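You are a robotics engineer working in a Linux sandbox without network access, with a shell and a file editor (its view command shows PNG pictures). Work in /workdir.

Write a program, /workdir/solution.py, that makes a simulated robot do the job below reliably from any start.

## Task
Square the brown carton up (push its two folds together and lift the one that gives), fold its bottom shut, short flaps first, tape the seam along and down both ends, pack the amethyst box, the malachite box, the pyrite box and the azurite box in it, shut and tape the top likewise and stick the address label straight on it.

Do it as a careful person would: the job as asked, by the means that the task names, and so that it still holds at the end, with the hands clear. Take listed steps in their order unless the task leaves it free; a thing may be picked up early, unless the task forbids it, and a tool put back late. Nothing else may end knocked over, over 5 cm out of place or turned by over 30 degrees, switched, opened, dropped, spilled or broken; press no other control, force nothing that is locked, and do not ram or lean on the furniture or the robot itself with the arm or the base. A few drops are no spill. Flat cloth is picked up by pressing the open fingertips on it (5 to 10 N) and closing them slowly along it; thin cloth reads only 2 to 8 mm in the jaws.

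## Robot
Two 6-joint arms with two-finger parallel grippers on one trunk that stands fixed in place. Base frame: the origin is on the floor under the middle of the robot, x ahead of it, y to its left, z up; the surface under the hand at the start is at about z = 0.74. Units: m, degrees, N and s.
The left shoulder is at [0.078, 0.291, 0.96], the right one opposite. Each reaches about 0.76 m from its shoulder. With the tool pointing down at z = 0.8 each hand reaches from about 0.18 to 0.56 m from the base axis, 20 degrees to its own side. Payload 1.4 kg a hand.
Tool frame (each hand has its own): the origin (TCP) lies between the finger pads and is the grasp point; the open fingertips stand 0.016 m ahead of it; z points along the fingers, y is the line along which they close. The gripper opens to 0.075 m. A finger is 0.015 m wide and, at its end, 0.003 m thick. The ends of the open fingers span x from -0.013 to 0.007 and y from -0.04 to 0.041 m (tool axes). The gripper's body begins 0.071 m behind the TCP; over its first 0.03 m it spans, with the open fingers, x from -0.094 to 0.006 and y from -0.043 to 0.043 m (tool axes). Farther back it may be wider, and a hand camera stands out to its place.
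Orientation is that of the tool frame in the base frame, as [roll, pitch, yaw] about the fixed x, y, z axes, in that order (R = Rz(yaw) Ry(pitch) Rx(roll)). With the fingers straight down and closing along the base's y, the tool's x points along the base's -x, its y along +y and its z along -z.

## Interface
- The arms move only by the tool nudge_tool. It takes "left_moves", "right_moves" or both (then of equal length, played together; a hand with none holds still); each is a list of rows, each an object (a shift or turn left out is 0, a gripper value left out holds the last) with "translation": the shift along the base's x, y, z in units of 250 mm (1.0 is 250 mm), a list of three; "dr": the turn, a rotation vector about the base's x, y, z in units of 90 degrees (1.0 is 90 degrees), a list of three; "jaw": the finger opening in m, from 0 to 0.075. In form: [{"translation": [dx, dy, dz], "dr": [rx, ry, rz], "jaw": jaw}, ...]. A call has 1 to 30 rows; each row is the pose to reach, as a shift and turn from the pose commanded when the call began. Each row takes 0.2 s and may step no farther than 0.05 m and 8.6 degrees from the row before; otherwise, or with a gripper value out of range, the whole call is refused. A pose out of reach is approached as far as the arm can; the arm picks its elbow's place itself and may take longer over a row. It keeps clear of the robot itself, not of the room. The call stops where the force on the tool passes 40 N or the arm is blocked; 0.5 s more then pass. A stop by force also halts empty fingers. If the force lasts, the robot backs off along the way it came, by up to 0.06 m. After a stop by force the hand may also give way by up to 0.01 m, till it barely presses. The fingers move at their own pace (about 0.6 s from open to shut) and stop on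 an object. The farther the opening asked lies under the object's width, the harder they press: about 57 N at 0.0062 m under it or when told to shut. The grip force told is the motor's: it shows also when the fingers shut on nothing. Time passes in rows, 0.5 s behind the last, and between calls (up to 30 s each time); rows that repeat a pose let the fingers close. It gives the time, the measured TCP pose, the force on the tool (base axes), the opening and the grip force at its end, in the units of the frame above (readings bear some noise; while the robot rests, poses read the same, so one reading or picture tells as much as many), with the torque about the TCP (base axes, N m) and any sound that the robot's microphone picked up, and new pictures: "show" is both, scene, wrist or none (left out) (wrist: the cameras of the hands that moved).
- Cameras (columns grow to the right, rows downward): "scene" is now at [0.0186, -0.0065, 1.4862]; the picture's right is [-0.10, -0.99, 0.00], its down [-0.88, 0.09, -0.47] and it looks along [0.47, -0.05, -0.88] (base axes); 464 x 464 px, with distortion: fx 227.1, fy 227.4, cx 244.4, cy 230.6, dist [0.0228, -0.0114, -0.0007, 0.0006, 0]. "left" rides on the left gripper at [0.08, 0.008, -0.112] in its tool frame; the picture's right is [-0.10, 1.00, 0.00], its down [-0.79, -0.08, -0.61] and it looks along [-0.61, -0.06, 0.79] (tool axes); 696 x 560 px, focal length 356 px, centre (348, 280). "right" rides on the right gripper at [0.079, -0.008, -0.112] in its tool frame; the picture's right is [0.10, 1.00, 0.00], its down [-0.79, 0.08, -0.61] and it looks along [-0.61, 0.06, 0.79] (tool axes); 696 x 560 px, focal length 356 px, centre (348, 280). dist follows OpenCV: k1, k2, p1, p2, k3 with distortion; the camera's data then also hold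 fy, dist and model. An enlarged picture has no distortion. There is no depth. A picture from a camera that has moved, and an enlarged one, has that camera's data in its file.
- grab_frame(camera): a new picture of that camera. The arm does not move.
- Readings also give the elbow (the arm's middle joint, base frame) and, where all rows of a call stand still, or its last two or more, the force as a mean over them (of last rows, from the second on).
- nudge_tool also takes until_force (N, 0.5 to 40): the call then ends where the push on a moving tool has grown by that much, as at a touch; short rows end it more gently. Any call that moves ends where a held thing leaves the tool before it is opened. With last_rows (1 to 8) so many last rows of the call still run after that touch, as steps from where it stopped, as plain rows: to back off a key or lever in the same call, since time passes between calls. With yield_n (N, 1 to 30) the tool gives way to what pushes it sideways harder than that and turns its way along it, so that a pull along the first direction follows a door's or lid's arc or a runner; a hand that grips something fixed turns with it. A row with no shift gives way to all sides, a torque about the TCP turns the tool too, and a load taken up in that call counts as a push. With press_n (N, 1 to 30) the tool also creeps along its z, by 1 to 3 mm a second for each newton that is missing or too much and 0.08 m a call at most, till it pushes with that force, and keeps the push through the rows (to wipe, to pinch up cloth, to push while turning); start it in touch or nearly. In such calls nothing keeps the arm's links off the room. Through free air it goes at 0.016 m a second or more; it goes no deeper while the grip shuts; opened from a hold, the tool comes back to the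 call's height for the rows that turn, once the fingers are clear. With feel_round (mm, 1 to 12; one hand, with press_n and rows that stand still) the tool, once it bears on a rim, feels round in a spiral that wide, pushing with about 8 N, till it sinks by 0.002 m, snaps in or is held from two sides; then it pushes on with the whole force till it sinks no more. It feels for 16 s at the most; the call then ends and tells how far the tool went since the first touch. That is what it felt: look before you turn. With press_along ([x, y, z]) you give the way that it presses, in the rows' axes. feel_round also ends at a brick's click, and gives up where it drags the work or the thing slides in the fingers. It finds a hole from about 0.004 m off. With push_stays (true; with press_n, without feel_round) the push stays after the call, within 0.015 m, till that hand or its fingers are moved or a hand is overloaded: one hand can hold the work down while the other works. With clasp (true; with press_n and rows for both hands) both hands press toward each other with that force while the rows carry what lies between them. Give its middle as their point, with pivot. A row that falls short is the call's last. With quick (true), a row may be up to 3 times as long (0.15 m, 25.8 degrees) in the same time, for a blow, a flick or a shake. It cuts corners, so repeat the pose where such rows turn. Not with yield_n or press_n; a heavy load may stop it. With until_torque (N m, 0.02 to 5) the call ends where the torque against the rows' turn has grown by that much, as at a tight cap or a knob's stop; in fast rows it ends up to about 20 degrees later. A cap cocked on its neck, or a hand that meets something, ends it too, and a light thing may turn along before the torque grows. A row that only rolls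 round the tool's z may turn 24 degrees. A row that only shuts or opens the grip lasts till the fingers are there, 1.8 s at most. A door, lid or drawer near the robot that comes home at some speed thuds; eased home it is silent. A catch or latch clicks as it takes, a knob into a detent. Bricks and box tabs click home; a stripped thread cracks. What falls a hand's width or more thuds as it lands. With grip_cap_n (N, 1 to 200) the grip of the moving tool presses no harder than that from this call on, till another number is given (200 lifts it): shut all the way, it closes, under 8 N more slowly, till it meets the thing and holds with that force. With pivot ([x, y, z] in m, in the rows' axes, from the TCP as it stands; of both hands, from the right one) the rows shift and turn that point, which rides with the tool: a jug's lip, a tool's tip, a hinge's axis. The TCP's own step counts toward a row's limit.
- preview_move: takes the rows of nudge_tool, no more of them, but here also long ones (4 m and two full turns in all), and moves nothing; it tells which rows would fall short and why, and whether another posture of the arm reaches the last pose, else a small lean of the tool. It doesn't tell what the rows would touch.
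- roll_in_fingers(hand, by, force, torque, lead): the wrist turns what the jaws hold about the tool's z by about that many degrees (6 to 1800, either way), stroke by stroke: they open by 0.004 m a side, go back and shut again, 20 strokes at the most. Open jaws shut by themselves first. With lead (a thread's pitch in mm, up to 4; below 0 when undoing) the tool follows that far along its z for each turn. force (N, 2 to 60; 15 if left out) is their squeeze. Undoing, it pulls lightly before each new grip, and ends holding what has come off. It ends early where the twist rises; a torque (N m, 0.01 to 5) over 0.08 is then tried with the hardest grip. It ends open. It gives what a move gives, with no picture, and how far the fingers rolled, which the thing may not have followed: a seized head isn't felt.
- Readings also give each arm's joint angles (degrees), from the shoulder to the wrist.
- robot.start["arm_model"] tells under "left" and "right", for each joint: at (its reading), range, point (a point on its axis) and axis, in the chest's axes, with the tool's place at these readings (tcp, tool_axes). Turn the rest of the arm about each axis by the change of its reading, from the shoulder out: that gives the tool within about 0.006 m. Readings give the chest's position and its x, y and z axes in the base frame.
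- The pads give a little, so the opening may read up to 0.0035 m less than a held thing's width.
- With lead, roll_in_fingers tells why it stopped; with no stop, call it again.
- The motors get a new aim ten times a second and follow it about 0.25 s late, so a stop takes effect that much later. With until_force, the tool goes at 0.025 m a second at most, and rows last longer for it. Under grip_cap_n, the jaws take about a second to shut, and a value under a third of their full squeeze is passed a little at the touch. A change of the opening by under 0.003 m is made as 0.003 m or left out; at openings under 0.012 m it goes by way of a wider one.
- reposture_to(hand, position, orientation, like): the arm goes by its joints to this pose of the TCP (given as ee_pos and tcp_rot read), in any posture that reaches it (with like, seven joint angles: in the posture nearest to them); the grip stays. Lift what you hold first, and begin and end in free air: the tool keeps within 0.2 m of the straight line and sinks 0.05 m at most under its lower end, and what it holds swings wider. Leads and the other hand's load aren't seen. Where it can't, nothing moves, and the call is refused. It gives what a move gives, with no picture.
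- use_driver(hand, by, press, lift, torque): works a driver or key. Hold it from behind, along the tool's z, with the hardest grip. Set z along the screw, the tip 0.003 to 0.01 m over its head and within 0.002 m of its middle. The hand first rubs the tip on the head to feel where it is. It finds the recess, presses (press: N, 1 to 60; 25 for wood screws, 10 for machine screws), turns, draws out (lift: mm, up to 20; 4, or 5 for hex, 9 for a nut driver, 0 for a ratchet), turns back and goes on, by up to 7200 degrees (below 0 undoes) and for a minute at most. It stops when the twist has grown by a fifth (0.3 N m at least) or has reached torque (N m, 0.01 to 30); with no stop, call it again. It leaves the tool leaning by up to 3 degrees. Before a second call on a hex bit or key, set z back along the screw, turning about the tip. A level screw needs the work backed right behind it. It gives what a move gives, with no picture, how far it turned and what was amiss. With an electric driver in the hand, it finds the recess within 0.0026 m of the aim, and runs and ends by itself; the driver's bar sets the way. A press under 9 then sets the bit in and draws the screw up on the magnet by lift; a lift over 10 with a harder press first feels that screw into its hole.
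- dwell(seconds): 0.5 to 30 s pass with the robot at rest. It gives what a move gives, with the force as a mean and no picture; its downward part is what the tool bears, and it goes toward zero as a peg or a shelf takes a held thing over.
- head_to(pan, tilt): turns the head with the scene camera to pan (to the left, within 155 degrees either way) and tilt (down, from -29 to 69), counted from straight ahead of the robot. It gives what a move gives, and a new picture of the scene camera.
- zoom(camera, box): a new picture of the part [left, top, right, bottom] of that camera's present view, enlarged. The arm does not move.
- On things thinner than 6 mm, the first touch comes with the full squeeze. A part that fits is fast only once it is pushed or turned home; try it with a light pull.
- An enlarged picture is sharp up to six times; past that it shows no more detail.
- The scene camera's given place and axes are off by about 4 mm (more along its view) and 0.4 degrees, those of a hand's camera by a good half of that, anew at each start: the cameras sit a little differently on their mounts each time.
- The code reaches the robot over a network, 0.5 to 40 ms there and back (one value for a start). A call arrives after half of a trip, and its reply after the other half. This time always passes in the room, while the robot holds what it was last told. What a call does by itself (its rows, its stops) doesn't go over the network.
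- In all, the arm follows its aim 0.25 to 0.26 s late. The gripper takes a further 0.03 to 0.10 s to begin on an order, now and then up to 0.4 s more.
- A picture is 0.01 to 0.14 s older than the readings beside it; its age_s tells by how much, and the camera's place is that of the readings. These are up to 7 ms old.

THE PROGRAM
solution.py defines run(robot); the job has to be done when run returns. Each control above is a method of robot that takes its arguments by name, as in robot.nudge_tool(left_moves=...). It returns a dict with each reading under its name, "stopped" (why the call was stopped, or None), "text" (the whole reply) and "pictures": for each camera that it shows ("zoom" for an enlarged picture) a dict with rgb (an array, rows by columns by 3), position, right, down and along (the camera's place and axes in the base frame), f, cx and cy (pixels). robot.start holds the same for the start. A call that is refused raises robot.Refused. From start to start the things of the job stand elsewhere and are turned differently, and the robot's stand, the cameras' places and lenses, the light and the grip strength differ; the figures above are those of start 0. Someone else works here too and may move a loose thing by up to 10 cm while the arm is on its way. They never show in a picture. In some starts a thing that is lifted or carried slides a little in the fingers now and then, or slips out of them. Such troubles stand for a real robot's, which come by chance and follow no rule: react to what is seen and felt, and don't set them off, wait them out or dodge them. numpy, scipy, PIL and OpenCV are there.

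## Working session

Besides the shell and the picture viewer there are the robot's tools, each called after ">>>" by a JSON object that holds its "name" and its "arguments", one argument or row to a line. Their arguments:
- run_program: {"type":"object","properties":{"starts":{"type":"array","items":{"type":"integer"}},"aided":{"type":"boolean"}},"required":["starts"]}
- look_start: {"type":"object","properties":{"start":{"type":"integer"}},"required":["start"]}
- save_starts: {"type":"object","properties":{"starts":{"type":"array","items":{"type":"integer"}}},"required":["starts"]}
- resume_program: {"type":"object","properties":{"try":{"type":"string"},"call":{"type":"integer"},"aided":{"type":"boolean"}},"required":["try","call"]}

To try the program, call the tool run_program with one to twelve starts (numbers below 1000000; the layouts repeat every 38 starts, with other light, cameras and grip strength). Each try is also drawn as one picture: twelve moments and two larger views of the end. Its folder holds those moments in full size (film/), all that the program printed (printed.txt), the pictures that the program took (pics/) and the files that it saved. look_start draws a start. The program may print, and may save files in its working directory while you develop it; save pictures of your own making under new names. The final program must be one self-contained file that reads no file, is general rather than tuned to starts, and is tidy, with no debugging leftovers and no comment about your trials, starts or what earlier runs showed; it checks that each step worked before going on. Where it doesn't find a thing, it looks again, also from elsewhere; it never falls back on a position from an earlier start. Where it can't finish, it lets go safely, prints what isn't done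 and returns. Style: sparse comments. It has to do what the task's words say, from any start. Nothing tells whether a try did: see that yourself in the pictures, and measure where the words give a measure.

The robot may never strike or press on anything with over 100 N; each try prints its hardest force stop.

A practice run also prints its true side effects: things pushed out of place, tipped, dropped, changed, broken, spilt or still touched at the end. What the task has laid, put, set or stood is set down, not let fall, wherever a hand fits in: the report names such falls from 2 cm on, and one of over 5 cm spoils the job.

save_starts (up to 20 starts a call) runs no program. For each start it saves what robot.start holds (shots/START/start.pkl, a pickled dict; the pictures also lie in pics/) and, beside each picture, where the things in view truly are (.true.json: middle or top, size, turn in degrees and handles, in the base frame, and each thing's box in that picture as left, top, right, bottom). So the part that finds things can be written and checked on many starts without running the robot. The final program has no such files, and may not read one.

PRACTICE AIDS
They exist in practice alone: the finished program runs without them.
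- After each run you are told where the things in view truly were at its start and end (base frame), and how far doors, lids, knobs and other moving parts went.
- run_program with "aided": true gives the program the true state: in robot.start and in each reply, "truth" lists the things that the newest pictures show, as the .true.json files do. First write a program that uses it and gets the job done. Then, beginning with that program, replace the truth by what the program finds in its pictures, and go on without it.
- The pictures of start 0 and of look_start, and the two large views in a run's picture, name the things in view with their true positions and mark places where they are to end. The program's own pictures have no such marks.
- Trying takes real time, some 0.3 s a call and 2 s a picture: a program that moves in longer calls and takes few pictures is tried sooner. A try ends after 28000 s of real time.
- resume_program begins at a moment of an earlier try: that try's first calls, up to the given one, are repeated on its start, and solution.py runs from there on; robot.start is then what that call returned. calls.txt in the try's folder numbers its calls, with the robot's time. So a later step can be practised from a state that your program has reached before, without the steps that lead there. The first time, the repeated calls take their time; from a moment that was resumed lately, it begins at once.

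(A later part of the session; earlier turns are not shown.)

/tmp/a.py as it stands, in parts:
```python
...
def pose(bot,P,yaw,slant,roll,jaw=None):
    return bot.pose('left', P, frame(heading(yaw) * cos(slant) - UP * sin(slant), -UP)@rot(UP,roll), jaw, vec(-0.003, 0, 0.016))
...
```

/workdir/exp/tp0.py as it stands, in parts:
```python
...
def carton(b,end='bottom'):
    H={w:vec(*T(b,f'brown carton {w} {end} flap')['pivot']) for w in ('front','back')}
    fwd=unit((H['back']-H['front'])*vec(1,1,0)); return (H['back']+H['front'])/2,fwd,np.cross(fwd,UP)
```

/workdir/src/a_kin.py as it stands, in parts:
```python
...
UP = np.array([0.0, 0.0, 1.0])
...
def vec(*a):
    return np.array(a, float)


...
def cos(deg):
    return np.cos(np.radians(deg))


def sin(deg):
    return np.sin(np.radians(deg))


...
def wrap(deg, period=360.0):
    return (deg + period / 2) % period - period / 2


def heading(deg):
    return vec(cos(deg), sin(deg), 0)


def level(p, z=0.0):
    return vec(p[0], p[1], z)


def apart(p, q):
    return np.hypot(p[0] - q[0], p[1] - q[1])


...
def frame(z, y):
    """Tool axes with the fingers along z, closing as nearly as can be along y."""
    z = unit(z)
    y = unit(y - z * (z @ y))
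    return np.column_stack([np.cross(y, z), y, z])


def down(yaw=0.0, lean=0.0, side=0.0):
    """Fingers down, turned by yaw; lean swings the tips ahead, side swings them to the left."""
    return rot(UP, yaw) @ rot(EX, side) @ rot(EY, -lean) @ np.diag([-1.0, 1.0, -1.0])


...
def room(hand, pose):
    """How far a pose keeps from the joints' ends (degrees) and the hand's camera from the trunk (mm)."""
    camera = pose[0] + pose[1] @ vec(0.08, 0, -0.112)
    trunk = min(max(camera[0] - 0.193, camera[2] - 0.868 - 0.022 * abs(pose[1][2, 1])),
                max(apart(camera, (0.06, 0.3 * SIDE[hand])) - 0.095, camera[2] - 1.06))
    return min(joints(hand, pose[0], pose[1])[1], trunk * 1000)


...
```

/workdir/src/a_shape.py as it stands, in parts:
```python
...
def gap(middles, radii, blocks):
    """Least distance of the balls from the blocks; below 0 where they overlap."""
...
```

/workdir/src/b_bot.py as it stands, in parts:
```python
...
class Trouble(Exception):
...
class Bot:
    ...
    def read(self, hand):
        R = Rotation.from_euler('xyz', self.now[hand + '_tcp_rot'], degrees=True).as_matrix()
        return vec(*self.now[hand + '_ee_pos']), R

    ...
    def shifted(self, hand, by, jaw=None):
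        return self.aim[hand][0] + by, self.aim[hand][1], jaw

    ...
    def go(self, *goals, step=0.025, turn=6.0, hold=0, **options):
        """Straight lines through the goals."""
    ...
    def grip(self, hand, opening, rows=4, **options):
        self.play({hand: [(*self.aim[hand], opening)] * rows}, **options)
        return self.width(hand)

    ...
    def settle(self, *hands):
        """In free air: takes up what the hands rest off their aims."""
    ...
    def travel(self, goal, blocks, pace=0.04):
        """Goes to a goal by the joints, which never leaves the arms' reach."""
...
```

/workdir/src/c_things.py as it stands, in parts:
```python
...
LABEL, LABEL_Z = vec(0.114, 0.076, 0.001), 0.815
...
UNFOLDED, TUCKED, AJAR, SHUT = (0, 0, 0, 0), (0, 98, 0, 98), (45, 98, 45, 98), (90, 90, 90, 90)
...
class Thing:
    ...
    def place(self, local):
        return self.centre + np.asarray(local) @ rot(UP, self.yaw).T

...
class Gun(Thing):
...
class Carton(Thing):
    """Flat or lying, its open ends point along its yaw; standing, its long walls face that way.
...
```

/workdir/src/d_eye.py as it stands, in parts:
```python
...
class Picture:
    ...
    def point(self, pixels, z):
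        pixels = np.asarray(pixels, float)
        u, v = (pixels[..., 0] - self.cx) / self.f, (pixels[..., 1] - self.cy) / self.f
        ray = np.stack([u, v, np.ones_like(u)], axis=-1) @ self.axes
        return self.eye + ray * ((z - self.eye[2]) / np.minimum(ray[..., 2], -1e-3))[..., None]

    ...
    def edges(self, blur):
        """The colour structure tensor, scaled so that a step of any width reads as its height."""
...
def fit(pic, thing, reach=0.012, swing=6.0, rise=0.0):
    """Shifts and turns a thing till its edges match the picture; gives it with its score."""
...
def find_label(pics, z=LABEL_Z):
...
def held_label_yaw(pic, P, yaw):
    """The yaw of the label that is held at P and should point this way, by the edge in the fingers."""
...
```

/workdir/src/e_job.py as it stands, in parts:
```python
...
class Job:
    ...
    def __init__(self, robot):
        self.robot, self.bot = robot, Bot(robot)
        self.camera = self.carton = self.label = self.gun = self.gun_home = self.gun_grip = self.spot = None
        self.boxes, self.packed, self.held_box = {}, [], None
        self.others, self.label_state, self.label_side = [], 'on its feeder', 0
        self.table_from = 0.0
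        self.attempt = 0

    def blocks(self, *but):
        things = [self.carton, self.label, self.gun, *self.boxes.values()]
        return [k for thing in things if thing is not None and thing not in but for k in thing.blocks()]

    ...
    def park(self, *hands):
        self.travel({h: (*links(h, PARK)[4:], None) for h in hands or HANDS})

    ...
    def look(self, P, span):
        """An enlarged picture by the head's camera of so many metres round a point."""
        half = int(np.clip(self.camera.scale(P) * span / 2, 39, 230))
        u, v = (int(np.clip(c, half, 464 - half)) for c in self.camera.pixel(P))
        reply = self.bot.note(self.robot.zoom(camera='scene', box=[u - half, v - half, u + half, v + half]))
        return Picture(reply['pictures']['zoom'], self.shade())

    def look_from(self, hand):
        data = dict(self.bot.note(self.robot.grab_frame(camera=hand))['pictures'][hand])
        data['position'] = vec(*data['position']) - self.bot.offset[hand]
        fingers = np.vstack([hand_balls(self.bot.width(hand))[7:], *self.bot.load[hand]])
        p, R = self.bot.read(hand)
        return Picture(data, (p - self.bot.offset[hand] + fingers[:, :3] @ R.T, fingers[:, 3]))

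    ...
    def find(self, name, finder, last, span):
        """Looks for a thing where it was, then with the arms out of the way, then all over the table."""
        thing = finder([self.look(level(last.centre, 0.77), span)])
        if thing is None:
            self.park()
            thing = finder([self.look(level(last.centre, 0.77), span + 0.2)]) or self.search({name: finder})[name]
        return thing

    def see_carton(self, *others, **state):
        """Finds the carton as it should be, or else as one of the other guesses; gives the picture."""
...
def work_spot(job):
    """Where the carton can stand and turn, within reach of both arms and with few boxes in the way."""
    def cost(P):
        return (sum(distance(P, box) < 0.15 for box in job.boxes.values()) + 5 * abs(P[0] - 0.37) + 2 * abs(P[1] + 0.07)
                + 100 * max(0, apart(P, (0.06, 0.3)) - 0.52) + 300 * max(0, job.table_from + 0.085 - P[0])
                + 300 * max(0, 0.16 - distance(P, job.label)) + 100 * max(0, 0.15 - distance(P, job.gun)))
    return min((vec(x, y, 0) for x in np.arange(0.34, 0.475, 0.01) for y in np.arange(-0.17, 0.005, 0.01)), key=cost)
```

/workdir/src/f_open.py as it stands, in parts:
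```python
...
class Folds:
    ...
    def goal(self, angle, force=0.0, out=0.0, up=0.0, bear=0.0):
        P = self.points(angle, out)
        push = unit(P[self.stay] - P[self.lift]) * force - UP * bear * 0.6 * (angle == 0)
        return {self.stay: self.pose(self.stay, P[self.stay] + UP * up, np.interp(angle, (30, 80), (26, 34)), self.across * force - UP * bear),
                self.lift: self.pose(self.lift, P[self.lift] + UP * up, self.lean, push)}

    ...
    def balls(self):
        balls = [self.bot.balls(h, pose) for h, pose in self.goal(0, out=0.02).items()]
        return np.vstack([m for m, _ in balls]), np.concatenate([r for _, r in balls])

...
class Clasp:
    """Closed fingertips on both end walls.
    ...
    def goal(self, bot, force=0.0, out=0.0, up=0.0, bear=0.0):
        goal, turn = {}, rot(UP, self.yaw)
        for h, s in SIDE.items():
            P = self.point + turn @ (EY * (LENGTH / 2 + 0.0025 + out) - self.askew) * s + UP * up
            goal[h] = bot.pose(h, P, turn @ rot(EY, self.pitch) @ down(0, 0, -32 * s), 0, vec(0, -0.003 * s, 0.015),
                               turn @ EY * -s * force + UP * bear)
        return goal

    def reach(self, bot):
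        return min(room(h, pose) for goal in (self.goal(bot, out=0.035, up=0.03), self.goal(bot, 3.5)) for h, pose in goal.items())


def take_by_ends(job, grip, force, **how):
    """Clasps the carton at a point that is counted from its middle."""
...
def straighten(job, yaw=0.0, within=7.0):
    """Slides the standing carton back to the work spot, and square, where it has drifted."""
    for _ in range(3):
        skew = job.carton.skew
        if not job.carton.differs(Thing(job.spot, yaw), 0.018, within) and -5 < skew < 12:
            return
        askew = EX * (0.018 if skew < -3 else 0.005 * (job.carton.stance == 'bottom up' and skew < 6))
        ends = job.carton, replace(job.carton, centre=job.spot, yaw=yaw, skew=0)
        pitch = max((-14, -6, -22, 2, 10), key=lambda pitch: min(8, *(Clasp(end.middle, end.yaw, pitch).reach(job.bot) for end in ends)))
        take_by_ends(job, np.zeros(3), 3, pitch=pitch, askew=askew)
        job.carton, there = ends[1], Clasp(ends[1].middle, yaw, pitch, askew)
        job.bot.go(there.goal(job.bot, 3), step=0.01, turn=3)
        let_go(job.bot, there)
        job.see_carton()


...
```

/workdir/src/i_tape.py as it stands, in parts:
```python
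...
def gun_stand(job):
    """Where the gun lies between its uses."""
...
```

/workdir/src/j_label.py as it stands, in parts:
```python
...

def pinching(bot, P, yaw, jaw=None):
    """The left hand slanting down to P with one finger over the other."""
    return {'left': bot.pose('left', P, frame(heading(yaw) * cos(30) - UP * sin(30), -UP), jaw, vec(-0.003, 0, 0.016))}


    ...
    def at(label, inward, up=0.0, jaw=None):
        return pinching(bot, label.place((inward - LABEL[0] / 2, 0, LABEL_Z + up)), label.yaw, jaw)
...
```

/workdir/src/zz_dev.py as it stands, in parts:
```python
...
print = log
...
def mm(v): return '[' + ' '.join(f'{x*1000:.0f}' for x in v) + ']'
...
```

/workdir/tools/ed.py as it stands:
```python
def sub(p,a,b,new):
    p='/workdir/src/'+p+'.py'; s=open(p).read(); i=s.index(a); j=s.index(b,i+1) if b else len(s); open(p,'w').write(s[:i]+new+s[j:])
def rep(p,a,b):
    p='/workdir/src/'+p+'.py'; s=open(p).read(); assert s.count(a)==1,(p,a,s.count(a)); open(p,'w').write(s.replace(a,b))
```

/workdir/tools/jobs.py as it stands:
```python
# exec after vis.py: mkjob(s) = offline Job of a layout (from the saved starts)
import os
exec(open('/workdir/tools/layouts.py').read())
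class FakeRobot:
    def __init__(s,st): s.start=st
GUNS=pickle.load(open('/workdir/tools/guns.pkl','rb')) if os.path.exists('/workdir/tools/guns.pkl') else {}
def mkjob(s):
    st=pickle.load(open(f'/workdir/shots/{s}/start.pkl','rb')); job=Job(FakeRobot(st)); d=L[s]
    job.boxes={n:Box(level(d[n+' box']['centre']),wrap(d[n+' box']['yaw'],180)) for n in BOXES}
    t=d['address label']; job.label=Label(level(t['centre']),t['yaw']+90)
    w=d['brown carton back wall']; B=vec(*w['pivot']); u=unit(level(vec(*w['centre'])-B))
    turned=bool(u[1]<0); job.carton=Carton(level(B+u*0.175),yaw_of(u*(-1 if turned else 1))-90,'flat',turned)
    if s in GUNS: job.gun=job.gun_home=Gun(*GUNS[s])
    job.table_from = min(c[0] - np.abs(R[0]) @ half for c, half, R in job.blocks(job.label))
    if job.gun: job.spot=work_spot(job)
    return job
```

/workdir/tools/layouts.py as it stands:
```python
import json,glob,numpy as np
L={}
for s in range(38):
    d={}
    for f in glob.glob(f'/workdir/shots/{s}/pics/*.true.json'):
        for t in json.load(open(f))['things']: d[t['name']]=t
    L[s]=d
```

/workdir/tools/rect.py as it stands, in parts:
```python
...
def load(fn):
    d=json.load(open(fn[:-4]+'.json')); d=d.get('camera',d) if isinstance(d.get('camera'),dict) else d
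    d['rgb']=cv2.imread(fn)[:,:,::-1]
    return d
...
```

```bash
cd /workdir && ls runs | tail -12; ls runs/091_start4 runs/091_start4/film | head -50; cat runs/091_start4/log.txt | tail -20; grep -n "label" runs/091_start4/moves.txt | cut -c1-150; cat tools/vis.py tools/ed.py tools/show.py
```

```text
090_start25
090_start4
090_start8
091_start4
092_start10
092_start14
092_start2
092_start21
092_start25
092_start33
092_start7
092_start8
runs/091_start4:
calls.txt
ck_12.pkl
ck_13.pkl
ck_14.pkl
ck_15.pkl
film
film.png
log.txt
looks
moves.txt
pics
printed.txt
solution.py

runs/091_start4/film:
00_0s.png
01_46s.png
02_79s.png
03_124s.png
04_190s.png
05_282s.png
06_357s.png
07_501s.png
08_693s.png
09_924s.png
10_1027s.png
11_1148s.png
  965 see turn_round<DO up[368 -51] y12 s0 sc0.52 err  y-78 t90 W? B?/?/?/? T?/96/?/?
  971 see hover<take_by_ends<straigh up[368 -50] y12 s0 sc0.49 err[-1 -1] C[372 -53 790] y-78 t90 W90 B90/?/?/90 T101/96/91/91
  978 see straighten<turn_round<DO up[368 -68] y2 s0 sc0.44 err[-0 -2] C[371 -70 790] y-88 t90 W90 B90/?/?/90 T101/95/91/91
== 13 tape_end t=978.4
   gun 0.8 [1 -1 -5] 2
  1000 see stroke<tape_end<DO up[368 -67] y2 s0 sc0.45 err[-0 -1] C[371 -70 790] y-88 t90 W? B?/?/90/90 T101/95/91/91
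  1012 see stroke<tape_end<DO up[367 -67] y3 s0 sc0.46 err[-1 -1] C[371 -70 790] y-88 t90 W90 B90/?/?/90 T101/95/91/91
   touch [49 48 40 34 27 23 24]
   roller [16 -2 0] [12 1 8]
  1077 see end_is_taped<tape_end<DO up[368 -68] y2 s0 sc0.41 err  y-88 t90 W? B?/?/?/? T?/95/?/?
   wall 0.004 -0.006 ....#################################################
   seam 0.59 0.59 0.6 0.63 0.61 0.64 0.65 0.66
== 14 return_gun t=1077.1
   gun 0.81 [8 -6 -5] -1
== 15 stick_label t=1097.8
   label 0.87 [5 2 -5] 0
   lay 0.35 [23 -2 -10] 0
  1148 see stick_label<DO up[368 -68] y2 s0 sc0.45 err  y-88 t90 W? B?/90/?/? T?/94/?/?
   stuck ('[40 1 27]', -91)
end 1147.9  y-88 t90 W? B?/90/?/? T?/94/?/?
72:1099 travel<travel<park<take_label< l[142 485 931] e[4 -2 0] w35 r[142 -487 928] e[1 1 -3] w60   y-88 t90 W? B?/90/?/? T?/95/?/? 
73:1102 travel<travel<take_label<stick l[467 218 845] e[4 -5 -1] w30  C[371 -70 790] y-88 t90 W90 B90/?/90/90 T101/?/91/91 
74:1103 take_label<stick_label<DO l[475 218 820] e[2 -5 -1] w30  C[371 -70 790] y-88 t90 W90 B90/?/90/90 T101/?/91/91 
75:1104 settle<take_label<stick_label< l[473 223 819] e[1 0 -2] w30  C[371 -70 790] y-88 t90 W90 B90/?/90/90 T101/?/91/91 
76:1105 take_label<stick_label<DO l[491 226 812] e[0 1 1] w30  C[371 -70 838] W90 B90/?/90/90 T?/95/91/91 
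77:1106 take_label<stick_label<DO l[519 226 815] e[-0 2 3] w30  C[371 -70 838] W90 B90/?/90/90 T?/95/91/91 
78:1108 grip<take_label<stick_label<DO l[521 226 821] e[2 2 9] w0  C[371 -70 838] W90 B90/?/90/90 T?/95/91/91 
79:1113 take_label<stick_label<DO l[392 227 900] e[-1 2 -2] w0  C[371 -70 838] W90 B90/?/90/90 T?/95/91/91 
80:1117 travel<travel<stick_label<DO l[390 -39 934] e[1 3 2] w0  C[371 -70 790] y-88 t90 W90 B90/?/90/90 T101/95/91/91 
81:1118 settle<stick_label<DO l[388 -43 933] e[-1 -0 1] w0  C[371 -70 790] y-88 t90 W90 B90/?/90/? T101/95/91/91 
82:1122 stick_label<DO l[411 -29 851] e[0 -5 13] w0  C[372 -70 790] y-88 t90 W90 B90/?/90/90 T101/95/91/91 
83:1126 travel<travel<stick_label<DO r[387 -103 880] e[-3 -1 -1] w0  C[371 -70 790] y-88 t90 W90 B90/?/90/? T101/95/91/91 
84:1127 stick_label<DO r[389 -103 844] e[7 8 17] w0  C[371 -70 790] y-88 t90 W90 B90/90/?/? T101/95/91/91 
85:1128 stick_label<DO l[412 -28 850] e[0 -4 9] w10  C[371 -70 790] y-88 t90 W90 B90/90/?/? T101/95/91/91 
86:1130 stick_label<DO l[411 9 850] e[1 -6 6] w10  C[371 -70 790] y-88 t90 W90 B90/90/?/? T101/95/91/91 
87:1132 stick_label<DO l[407 55 888] e[-1 -0 -4] w10  C[371 -70 790] y-88 t90 W90 B?/90/90/? T101/95/91/91 
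88:1135 travel<travel<park<stick_label l[139 487 929] e[1 -0 -2] w10  C[371 -70 790] y-88 t90 W? B?/90/90/90 T101/95/91/91 
89:1137 stick_label<DO r[386 -102 855] e[-4 -0 -6] w0  C[371 -70 790] y-88 t90 W? B?/90/90/90 T101/95/91/91 
90:1139 stick_label<DO r[389 -67 844] e[9 10 19] w0  C[371 -70 790] y-88 t90 W? B?/90/90/90 T101/94/91/91 
91:1140 stick_label<DO r[385 -68 855] e[-4 -0 -6] w0  C[371 -70 790] y-88 t90 W? B?/90/90/90 T101/94/91/91 
92:1142 stick_label<DO r[387 -26 844] e[8 13 21] w0  C[371 -70 790] y-88 t90 W90 B90/?/90/90 T101/94/91/91 
93:1144 stick_label<DO r[383 -27 855] e[-5 1 -6] w0  C[371 -70 790] y-88 t90 W90 B90/?/90/90 T101/94/91/91 
94:1148 travel<travel<park<stick_label l[138 487 928] e[0 -0 -2] w10 r[143 -487 928] e[2 1 -3] w0   y-88 t90 W? B?/90/?/? T?/94/?/? 
import glob,pickle,time,sys,json
exec(''.join(open(f).read() for f in sorted(glob.glob('/workdir/src/[a-x]*.py'))))
np.set_printoptions(precision=4,suppress=True,linewidth=200)
def draw(pic,things,k=1.0,pitch=0.006):
    im=cv2.resize(np.clip(pic.rgb,0,255).astype('u1'),None,fx=k,fy=k,interpolation=cv2.INTER_CUBIC)
    for t in things:
        if t is None: continue
        for u,v in pic.pixel(t.place(outline(pic,t,pitch)[0])): cv2.circle(im,(int(((u+.5)*k-.5)*8),int(((v+.5)*k-.5)*8)),5,(0,255,255),-1,cv2.LINE_AA,3)
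    return im
def sheet(ims,cols,w=None,fn='/tmp/m.png'):
    h0,w0=ims[0].shape[:2]; w=w or w0; ims=[cv2.resize(i,(w,w*h0//w0),interpolation=cv2.INTER_AREA) for i in ims]
    while len(ims)%cols: ims.append(ims[0]*0)
    cv2.imwrite(fn,np.vstack([np.hstack(ims[i:i+cols]) for i in range(0,len(ims),cols)])[:,:,::-1])
def sub(p,a,b,new):
    p='/workdir/src/'+p+'.py'; s=open(p).read(); i=s.index(a); j=s.index(b,i+1) if b else len(s); open(p,'w').write(s[:i]+new+s[j:])
def rep(p,a,b):
    p='/workdir/src/'+p+'.py'; s=open(p).read(); assert s.count(a)==1,(p,a,s.count(a)); open(p,'w').write(s.replace(a,b))
# show.py RUN pattern [indices...] : saved looks with the believed things drawn in
import sys
exec(open('/workdir/tools/vis.py').read())
def thaw(o): return globals()[o[1]](**{k:v for k,v in o[2].items() if k not in('swing','front')}) if o else None
def looks(run,pat=''):
    out=[]
    for f in sorted(glob.glob(f'/workdir/runs/{run}/looks/*.pkl')):
        d=pickle.load(open(f,'rb'))
        if pat in d['kind']+' '+d['who']: d['pic']=Picture(d['data'],d['shade']); d['things']={k:thaw(v) for k,v in d['things'].items()}; d['f']=f[-15:-4]; out.append(d)
    return out
if __name__=='__main__' and len(sys.argv)>1:
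    ls=looks(sys.argv[1],sys.argv[2]); print(len(ls)); ls=[ls[int(i)] for i in sys.argv[3:]] or ls
    print([(d['f'],d['who'][:14]) for d in ls])
    ims=[cv2.resize(draw(d['pic'],[] if os.environ.get('P') else d['things'].values()),(560,500)) for d in ls] if (os:=__import__('os')) else 0
    sheet(ims,min(3,len(ims)),int(os.environ.get('W',460)))
```

```bash
cd /workdir && cat > /tmp/lab.py <<'E'
import sys,pickle; sys.argv=sys.argv[:1]
exec(open('/workdir/tools/vis.py').read()); exec(open('/workdir/tools/jobs.py').read())
EDGE=pickle.load(open('/workdir/tools/edges.pkl','rb'))
def pin(bot,P,yaw,slant,flip): return bot.pose('left', P, frame(heading(yaw) * cos(slant) - UP * sin(slant), -UP*flip), None, vec(-0.003, 0, 0.016))
for s in range(38):
    job=mkjob(s); l=job.label; out=[]
    for flip in (1,-1):
        out.append([round(room('left',pin(job.bot,l.place((i-LABEL[0]/2,0,LABEL_Z+u)),l.yaw,30,flip))) for i,u in ((-0.035,0.03),(0.016,0),(-0.05,0.02),(-0.11,0.09))])
    print(s,np.round(l.centre[:2],2),round(l.yaw),EDGE[s],out)
for x,y in ((0.34,-0.04),(0.34,-0.14),(0.45,-0.04),(0.4,-0.09)):
  for flip in (1,-1):
    print(x,y,flip,[min(round(room('left',pin(job.bot,Carton(vec(x,y,0),cy,'upright').at(r-0.043,0,u),cy-90,30,flip))) for r,u in ((0.02,0.09),(0,0.006),(-0.08,0.06))) for cy in (-15,0,15,30,45,60)])
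E
python3 /tmp/lab.py
```

```text
0 [ 0.53 -0.01] 16 0.2 [[-31, -21, -35, -50], [31, 33, 30, 28]]
1 [0.57 0.17] 1 0.25 [[18, 19, 17, 13], [36, 44, 33, 26]]
2 [0.67 0.23] -18 0.35 [[41, 39, 42, 40], [21, 22, 21, 20]]
3 [0.61 0.03] 0 0.25 [[7, 10, 6, 1], [49, 52, 48, 43]]
4 [0.56 0.22] 0 0.25 [[20, 24, 16, 8], [26, 37, 23, 16]]
5 [0.58 0.09] 13 0.25 [[-6, 0, -8, -18], [39, 43, 38, 34]]
6 [0.47 0.1 ] -12 0.2 [[9, 19, 6, 3], [20, 29, 17, 15]]
7 [0.58 0.08] 4 0.25 [[5, 9, 4, -3], [47, 51, 46, 40]]
8 [0.65 0.14] -8 0.3 [[25, 26, 25, 24], [37, 36, 38, 35]]
9 [0.52 0.02] 12 0.2 [[-21, -12, -24, -39], [33, 36, 32, 29]]
10 [0.65 0.2 ] -14 0.3 [[35, 34, 36, 30], [27, 27, 27, 27]]
11 [0.51 0.07] 0 0.2 [[3, 7, 1, -9], [43, 49, 41, 36]]
12 [0.55 0.11] 9 0.25 [[-1, 4, -3, -13], [42, 46, 41, 35]]
13 [0.53 0.07] 5 0.2 [[-2, 4, -4, -15], [41, 46, 40, 34]]
14 [0.64 0.12] 17 0.3 [[-2, 2, -4, -12], [42, 46, 41, 37]]
15 [0.56 0.07] 0 0.25 [[7, 11, 6, 0], [48, 52, 47, 41]]
16 [0.52 0.14] 13 0.2 [[-5, 1, -8, -22], [39, 43, 37, 32]]
17 [0.44 0.22] 0 0.2 [[-8, 3, -11, -1], [3, 11, 1, 4]]
18 [0.56 0.12] 0 0.25 [[12, 15, 12, 6], [41, 48, 38, 33]]
19 [0.52 0.12] -28 0.2 [[22, 33, 19, 12], [17, 26, 13, 6]]
20 [0.44 0.12] 5 0.25 [[-8, 1, -12, -36], [31, 34, 25, 29]]
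21 [0.63 0.1 ] -38 0.3 [[48, 46, 49, 46], [14, 16, 14, 10]]
22 [0.6  0.16] -29 0.3 [[43, 43, 40, 32], [19, 20, 18, 15]]
23 [0.47 0.16] -3 0.2 [[3, 14, 0, 1], [15, 24, 13, 14]]
24 [0.52 0.07] 18 0.2 [[-26, -16, -30, -48], [32, 35, 31, 28]]
25 [0.51 0.17] 0 0.2 [[12, 18, 9, 5], [23, 32, 21, 18]]
26 [0.61 0.16] 8 0.25 [[10, 13, 9, 4], [51, 50, 48, 43]]
27 [0.56 0.17] 0 0.25 [[18, 20, 17, 12], [32, 43, 29, 24]]
28 [0.57 0.26] -21 0.25 [[33, 44, 30, 25], [16, 18, 16, 11]]
29 [0.52 0.03] 16 0.2 [[-28, -18, -32, -48], [31, 34, 31, 28]]
30 [0.41 0.12] -1 0.2 [[-3, 6, -7, -35], [21, 24, 12, 22]]
31 [0.56 0.17] 3 0.25 [[15, 17, 14, 9], [36, 46, 33, 28]]
32 [0.61 0.12] 0 0.3 [[15, 17, 14, 11], [48, 45, 47, 40]]
33 [0.61 0.17] 0 0.3 [[20, 21, 19, 17], [43, 42, 39, 31]]
34 [ 0.66 -0.  ] -6 0.35 [[13, 15, 13, 10], [48, 46, 49, 52]]
35 [0.56 0.25] -11 0.25 [[24, 36, 20, 13], [20, 27, 16, 8]]
36 [0.6  0.16] -11 0.25 [[29, 28, 29, 18], [35, 34, 31, 21]]
37 [0.56 0.23] -21 0.25 [[29, 40, 26, 21], [19, 21, 17, 10]]
0.34 -0.04 1 [28, 30, 27, 11, 3, 5]
0.34 -0.04 -1 [-53, -36, -2, 3, 8, 23]
0.34 -0.14 1 [29, 37, 27, 22, 19, -1]
0.34 -0.14 -1 [-39, -9, 13, 20, 29, 41]
0.45 -0.04 1 [-3, 29, 36, 34, 21, 19]
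0.45 -0.04 -1 [-55, -43, -12, 11, 19, 27]
0.4 -0.09 1 [28, 32, 42, 27, 19, 11]
0.4 -0.09 -1 [-60, -26, 1, 19, 21, 34]
```

```bash
cd /workdir && cat > /tmp/e.py <<'E'
exec(open('/workdir/tools/ed.py').read())
sub('j_label','def pinching(',None,'''PEELING = ((0, 0.005), (-0.02, 0.01), (-0.05, 0.02), (-0.09, 0.045), (-0.11, 0.09))
LAYING = ((0.02, 0.085), (0.022, 0.07), (0.012, 0.05), (0.004, 0.03), (0, 0.012), (0, 0.006))


def pinching(bot, P, yaw, flip, jaw):
    """The left hand slanting down to P with one finger over the other; flip tells which."""
    return {'left': bot.pose('left', P, frame(heading(yaw) * cos(30) - UP * sin(30), -UP * flip), jaw, vec(-0.003, 0, 0.016))}


def at_label(bot, label, flip, inward, up=0.0, jaw=None):
    return pinching(bot, label.place((inward - LABEL[0] / 2, 0, LABEL_Z + up)), label.yaw, flip, jaw)


def label_place(job, carton, right=0.0, up=0.0):
    """A point over the label's place, between the seam and the carton's front wall."""
    return carton.at(right, 0.02 * job.label_side, up + 0.002)


def laying(job, carton, flip, right, up, jaw=None, twist=0.0):
    return pinching(job.bot, label_place(job, carton, right - 0.043, up), carton.yaw - 90 - twist, flip, jaw)


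def pressing(job, carton, right, up, force=0.0):
    return {'right': job.bot.pose('right', label_place(job, carton, right, up), down(carton.yaw / 2, 10, 25), 0, force=-UP * force)}


def plan_label(job):
    """Where the carton should stand, and the flip of the hand, so that the label can be both taken and laid."""
    bot, others = job.bot, job.blocks(job.carton)

    def merit(carton, flip):
        taking = [at_label(bot, job.label, flip, *where)['left'] for where in ((-0.035, 0.03, 0.03), (-0.025, 0, 0.03), *PEELING)]
        goals = [laying(job, carton, flip, *where, twist=twist) for where in (LAYING[0], LAYING[-1], (-0.08, 0.06)) for twist in (-5, 5)]
        goals += [pressing(job, carton, right, 0.035) for right in (0.035, -0.04)]
        reach = min(*(room('left', pose) for pose in taking), *(room(h, pose) for goal in goals for h, pose in goal.items()))
        if carton is job.carton:
            effort = 0
        else:
            clasp = Clasp(carton.middle, carton.yaw, best_pitch(bot, job.carton, carton))
            reach = min(reach, clasp.reach(bot), 1000 * min(gap(*bot.balls(h, pose), others) for h, pose in clasp.goal(bot, out=0.03).items()),
                        1000 * gap(level(carton.centre, 0.78)[None], 0.13, others))
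            effort = 1 + 20 * apart(carton.centre, job.spot) + abs(carton.yaw) / 30
        return min(reach, 1000 * min(gap(*bot.balls('left', pose), carton.blocks()) for pose in taking) - 8, 7) - effort
    places = [replace(job.carton, centre=job.spot + vec(x, y, 0), yaw=yaw) for x in (-0.02, 0, 0.02, 0.04) for y in np.arange(-0.1, 0.01, 0.025)
              for yaw in (0, 20, 30, 40) if job.spot[0] + x > job.table_from + 0.08]
    return max(itertools.product([job.carton, *places], (1, -1)), key=lambda plan: merit(*plan))


def take_label(job):
    bot = job.bot

    def at(label, *where):
        return at_label(bot, label, job.label_flip, *where)
    for _ in range(3):
        job.park()
        job.label = job.find('label', find_label, job.label, 0.35)
        there, job.label_flip = plan_label(job)
        print('   plan', mm(there.centre), round(there.yaw), job.label_flip)
        if there is not job.carton:
            job.spot = level(there.centre)
            straighten(job, there.yaw, 5)
            job.park()
        job.travel(at(job.label, -0.035, 0.03, 0.03))
        bot.go(at(job.label, -0.025, 0.005))
        bot.settle('left')
        seen, score = fit(job.look_from('left'), job.label, 0.018, 10, 0.014)
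        print('   label', round(score, 2), mm(seen.centre - job.label.centre), round(seen.yaw - job.label.yaw))
        if score > 0.5:
            break
    else:
        raise Trouble('the label does not stay put')
    bot.go(at(seen, -0.012))
    bot.settle('left')
    bot.go(at(seen, 0.016), step=0.008)
    bot.grip('left', 0, rows=6, grip_cap_n=200)
    job.label_state = 'held'
    bot.go(*[at(seen, *where) for where in PEELING], step=0.01)


def lay_label(job):
    """Lays it along the seam; the right hand presses it on before the left lets go."""
    bot, twist = job.bot, 0.0

    def lay(right, up, jaw=None):
        return laying(job, job.carton, job.label_flip, right, up, jaw, twist)
    job.travel(lay(0.02, 0.09), pace=0.025)
    bot.settle('left')
    job.see_carton()
    job.travel(lay(*LAYING[0]))
    bot.settle('left')
    yaw = held_label_yaw(job.look(job.carton.at(0, 0, 0.05), 0.3), bot.point('left'), job.carton.yaw - 90)
    if yaw is None:
        job.label_state = 'on its feeder'
        raise Trouble('the label is not in the fingers')
    twist = yaw - job.carton.yaw + 90
    print('   twist', round(twist, 1))
    bot.go(*[lay(*where) for where in LAYING[1:]], step=0.008)
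    job.label_state = 'laid'
    press_label(job, 0.035)
    bot.go(lay(0, 0.008, 0.01), hold=3)
    bot.go(lay(-0.04, 0.012), step=0.006)
    bot.go(lay(-0.08, 0.06))


def press_label(job, right):
    job.bot.go({'right': job.bot.shifted('right', UP * 0.05)})
    job.travel(pressing(job, job.carton, right, 0.035))
    job.bot.go(pressing(job, job.carton, right, 0.004), pressing(job, job.carton, right, 0, 5), step=0.012)


def stick_label(job):
    if job.label_state == 'on its feeder':
        take_label(job)
    if job.label_state == 'held':
        lay_label(job)
    job.park('left')
    for right in (0, -0.04):
        press_label(job, right)
    job.bot.go({'right': job.bot.shifted('right', UP * 0.07)})
    job.park()
    label = find_label([job.see_carton()], job.carton.hinge + 0.003)
    print('   stuck', label and (mm(label.centre - job.carton.centre), round(label.yaw - job.carton.yaw)))
    if label is None or apart(label.centre, label_place(job, job.carton)) > 0.035 or abs(wrap(label.yaw - job.carton.yaw + 90, 180)) > 10:
        raise Trouble('the label is not straight on the carton')
''')
rep('e_job',"self.others, self.label_state, self.label_side = [], 'on its feeder', 0","self.others, self.label_state, self.label_side, self.label_flip = [], 'on its feeder', 0, 1")
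rep('f_open',"""        return min(room(h, pose) for goal in (self.goal(bot, out=0.035, up=0.03), self.goal(bot, 3.5)) for h, pose in goal.items())
""","""        goals = self.goal(bot, out=0.035, up=0.03), self.goal(bot, out=0.025), self.goal(bot, 3.5)
        return min(room(h, pose) for goal in goals for h, pose in goal.items())


def best_pitch(bot, *cartons):
    return max((-14, -6, -22, 2, 10), key=lambda pitch: min(8, *(Clasp(each.middle, each.yaw, pitch).reach(bot) for each in cartons)))
""")
rep('f_open',"""        ends = job.carton, replace(job.carton, centre=job.spot, yaw=yaw, skew=0)
        pitch = max((-14, -6, -22, 2, 10), key=lambda pitch: min(8, *(Clasp(end.middle, end.yaw, pitch).reach(job.bot) for end in ends)))
        take_by_ends(job, np.zeros(3), 3, pitch=pitch, askew=askew)
        job.carton, there = ends[1], Clasp(ends[1].middle, yaw, pitch, askew)
""","""        moved = replace(job.carton, centre=job.spot, yaw=yaw, skew=0)
        pitch = best_pitch(job.bot, job.carton, moved)
        take_by_ends(job, np.zeros(3), 3, pitch=pitch, askew=askew)
        job.carton, there = moved, Clasp(moved.middle, yaw, pitch, askew)
""")
E
python3 /tmp/e.py; cat > /tmp/lab.py <<'E'
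import sys,pickle; sys.argv=sys.argv[:1]
exec(open('/workdir/tools/vis.py').read()); exec(open('/workdir/tools/jobs.py').read())
EDGE=pickle.load(open('/workdir/tools/edges.pkl','rb'))
for s in range(38):
    job=mkjob(s); l=job.label; job.table_from=EDGE[s]; job.gun=job.gun_home=Gun(vec(EDGE[s]+0.24,-0.47,0),10); job.spot=work_spot(job); job.gun=gun_stand(job)
    job.label_side=-1 if job.carton.turned else 1; job.boxes={}; job.carton=Carton(job.spot,0,'upright',flaps=SHUT); t=time.time()
    c,f=plan_label(job); bot=job.bot
    taking=[at_label(bot, job.label, f, *where)['left'] for where in ((-0.035, 0.03, 0.03), (-0.025, 0, 0.03), *PEELING)]
    print(s,np.round(l.centre[:2],2),round(l.yaw),np.round(job.spot[:2],2),'->',np.round(c.centre-job.spot,3)[:2],c.yaw,f,'take',round(min(room('left',p) for p in taking)),'gap',round(1000 * min(gap(*bot.balls('left', pose), c.blocks()) for pose in taking)),
      'lay',round(min(room('left',laying(job,c,f,*w)['left']) for w in (LAYING[0],LAYING[-1],(-0.08,0.06)))),'clasp',round(Clasp(c.middle,c.yaw,best_pitch(bot,job.carton,c)).reach(bot)),f'{time.time()-t:.1f}s')
E
python3 /tmp/lab.py
```

```text
0 [ 0.53 -0.01] 16 [ 0.34 -0.14] -> [-0.02 -0.1 ] 30 -1 take 28 gap -5 lay 33 clasp 8 15.4s
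1 [0.57 0.17] 1 [ 0.37 -0.08] -> [0. 0.] 0 1 take 13 gap 46 lay 31 clasp 48 17.4s
2 [0.67 0.23] -18 [ 0.44 -0.05] -> [0. 0.] 0 1 take 40 gap 129 lay 29 clasp 55 12.7s
3 [0.61 0.03] 0 [ 0.37 -0.11] -> [ 0.  -0.1] 20 -1 take 43 gap 22 lay 19 clasp 10 15.0s
4 [0.56 0.22] 0 [ 0.37 -0.07] -> [0. 0.] 0 1 take 8 gap 84 lay 31 clasp 48 15.4s
5 [0.58 0.09] 13 [ 0.37 -0.11] -> [ 0.    -0.075] 20 -1 take 34 gap 21 lay 17 clasp 10 16.0s
6 [0.47 0.1 ] -12 [ 0.37 -0.11] -> [ 0. -0.] 30 -1 take 12 gap 54 lay 18 clasp 8 15.0s
7 [0.58 0.08] 4 [ 0.35 -0.13] -> [ 0.   -0.05] 20 -1 take 40 gap 30 lay 23 clasp 8 11.3s
8 [0.65 0.14] -8 [ 0.39 -0.07] -> [0. 0.] 0 1 take 24 gap 38 lay 30 clasp 53 11.0s
9 [0.52 0.02] 12 [ 0.34 -0.13] -> [ 0.04 -0.1 ] 20 -1 take 29 gap 7 lay 19 clasp 18 14.7s
10 [0.65 0.2 ] -14 [ 0.39 -0.07] -> [0. 0.] 0 1 take 30 gap 110 lay 30 clasp 53 11.0s
11 [0.51 0.07] 0 [ 0.35 -0.13] -> [ 0.    -0.025] 20 -1 take 36 gap 17 lay 17 clasp 8 14.8s
12 [0.55 0.11] 9 [ 0.37 -0.11] -> [ 0.   -0.05] 20 -1 take 35 gap 24 lay 16 clasp 10 14.2s
13 [0.53 0.07] 5 [ 0.37 -0.1 ] -> [ 0.    -0.075] 20 -1 take 34 gap 22 lay 17 clasp 10 15.2s
14 [0.64 0.12] 17 [ 0.39 -0.08] -> [ 0.  -0.1] 20 -1 take 37 gap 35 lay 16 clasp 24 11.5s
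15 [0.56 0.07] 0 [ 0.35 -0.12] -> [ 0.   -0.05] 20 -1 take 41 gap 23 lay 18 clasp 8 11.8s
16 [0.52 0.14] 13 [ 0.37 -0.09] -> [ 0.   -0.05] 20 -1 take 32 gap 34 lay 14 clasp 10 15.1s
17 [0.44 0.22] 0 [ 0.37 -0.07] -> [ 0. -0.] 30 -1 take 0 gap 106 lay 13 clasp 8 15.2s
18 [0.56 0.12] 0 [ 0.37 -0.07] -> [0. 0.] 0 1 take 6 gap 16 lay 31 clasp 48 14.9s
19 [0.52 0.12] -28 [ 0.37 -0.11] -> [0. 0.] 0 1 take 11 gap 117 lay 33 clasp 49 15.1s
20 [0.44 0.12] 5 [ 0.37 -0.1 ] -> [ 0. -0.] 30 -1 take 25 gap 32 lay 17 clasp 8 14.6s
21 [0.63 0.1 ] -38 [ 0.39 -0.12] -> [0. 0.] 0 1 take 46 gap 136 lay 33 clasp 52 11.0s
22 [0.6  0.16] -29 [ 0.39 -0.07] -> [0. 0.] 0 1 take 32 gap 112 lay 30 clasp 53 11.0s
23 [0.47 0.16] -3 [ 0.37 -0.07] -> [ 0. -0.] 30 -1 take 10 gap 51 lay 13 clasp 8 15.1s
24 [0.52 0.07] 18 [ 0.37 -0.11] -> [ 0.  -0.1] 20 -1 take 28 gap 22 lay 19 clasp 10 15.6s
25 [0.51 0.17] 0 [ 0.37 -0.07] -> [ 0. -0.] 30 -1 take 16 gap 28 lay 13 clasp 8 15.2s
26 [0.61 0.16] 8 [ 0.37 -0.07] -> [ 0.    -0.025] 30 -1 take 43 gap 21 lay 16 clasp 8 14.8s
27 [0.56 0.17] 0 [ 0.37 -0.07] -> [0. 0.] 0 1 take 12 gap 40 lay 31 clasp 48 14.5s
28 [0.57 0.26] -21 [ 0.37 -0.07] -> [0. 0.] 0 1 take 24 gap 183 lay 31 clasp 48 14.4s
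29 [0.52 0.03] 16 [ 0.35 -0.13] -> [ 0.04 -0.1 ] 20 -1 take 28 gap 8 lay 19 clasp 17 14.4s
30 [0.41 0.12] -1 [ 0.35 -0.11] -> [ 0. -0.] 20 -1 take 12 gap 61 lay 13 clasp 8 14.3s
31 [0.56 0.17] 3 [ 0.37 -0.07] -> [0. 0.] 0 1 take 9 gap 32 lay 31 clasp 48 14.3s
32 [0.61 0.12] 0 [ 0.39 -0.07] -> [0. 0.] 0 1 take 11 gap 16 lay 30 clasp 53 10.5s
33 [0.61 0.17] 0 [ 0.39 -0.07] -> [0. 0.] 0 1 take 17 gap 40 lay 30 clasp 53 10.6s
34 [ 0.66 -0.  ] -6 [ 0.44 -0.07] -> [ 0.   -0.05] 0 1 take 10 gap 16 lay 32 clasp 51 10.6s
35 [0.56 0.25] -11 [ 0.37 -0.07] -> [0. 0.] 0 1 take 13 gap 148 lay 31 clasp 48 14.1s
36 [0.6  0.16] -11 [ 0.37 -0.07] -> [0. 0.] 0 1 take 18 gap 61 lay 31 clasp 48 14.3s
37 [0.56 0.23] -21 [ 0.37 -0.07] -> [0. 0.] 0 1 take 20 gap 158 lay 31 clasp 48 14.3s
```

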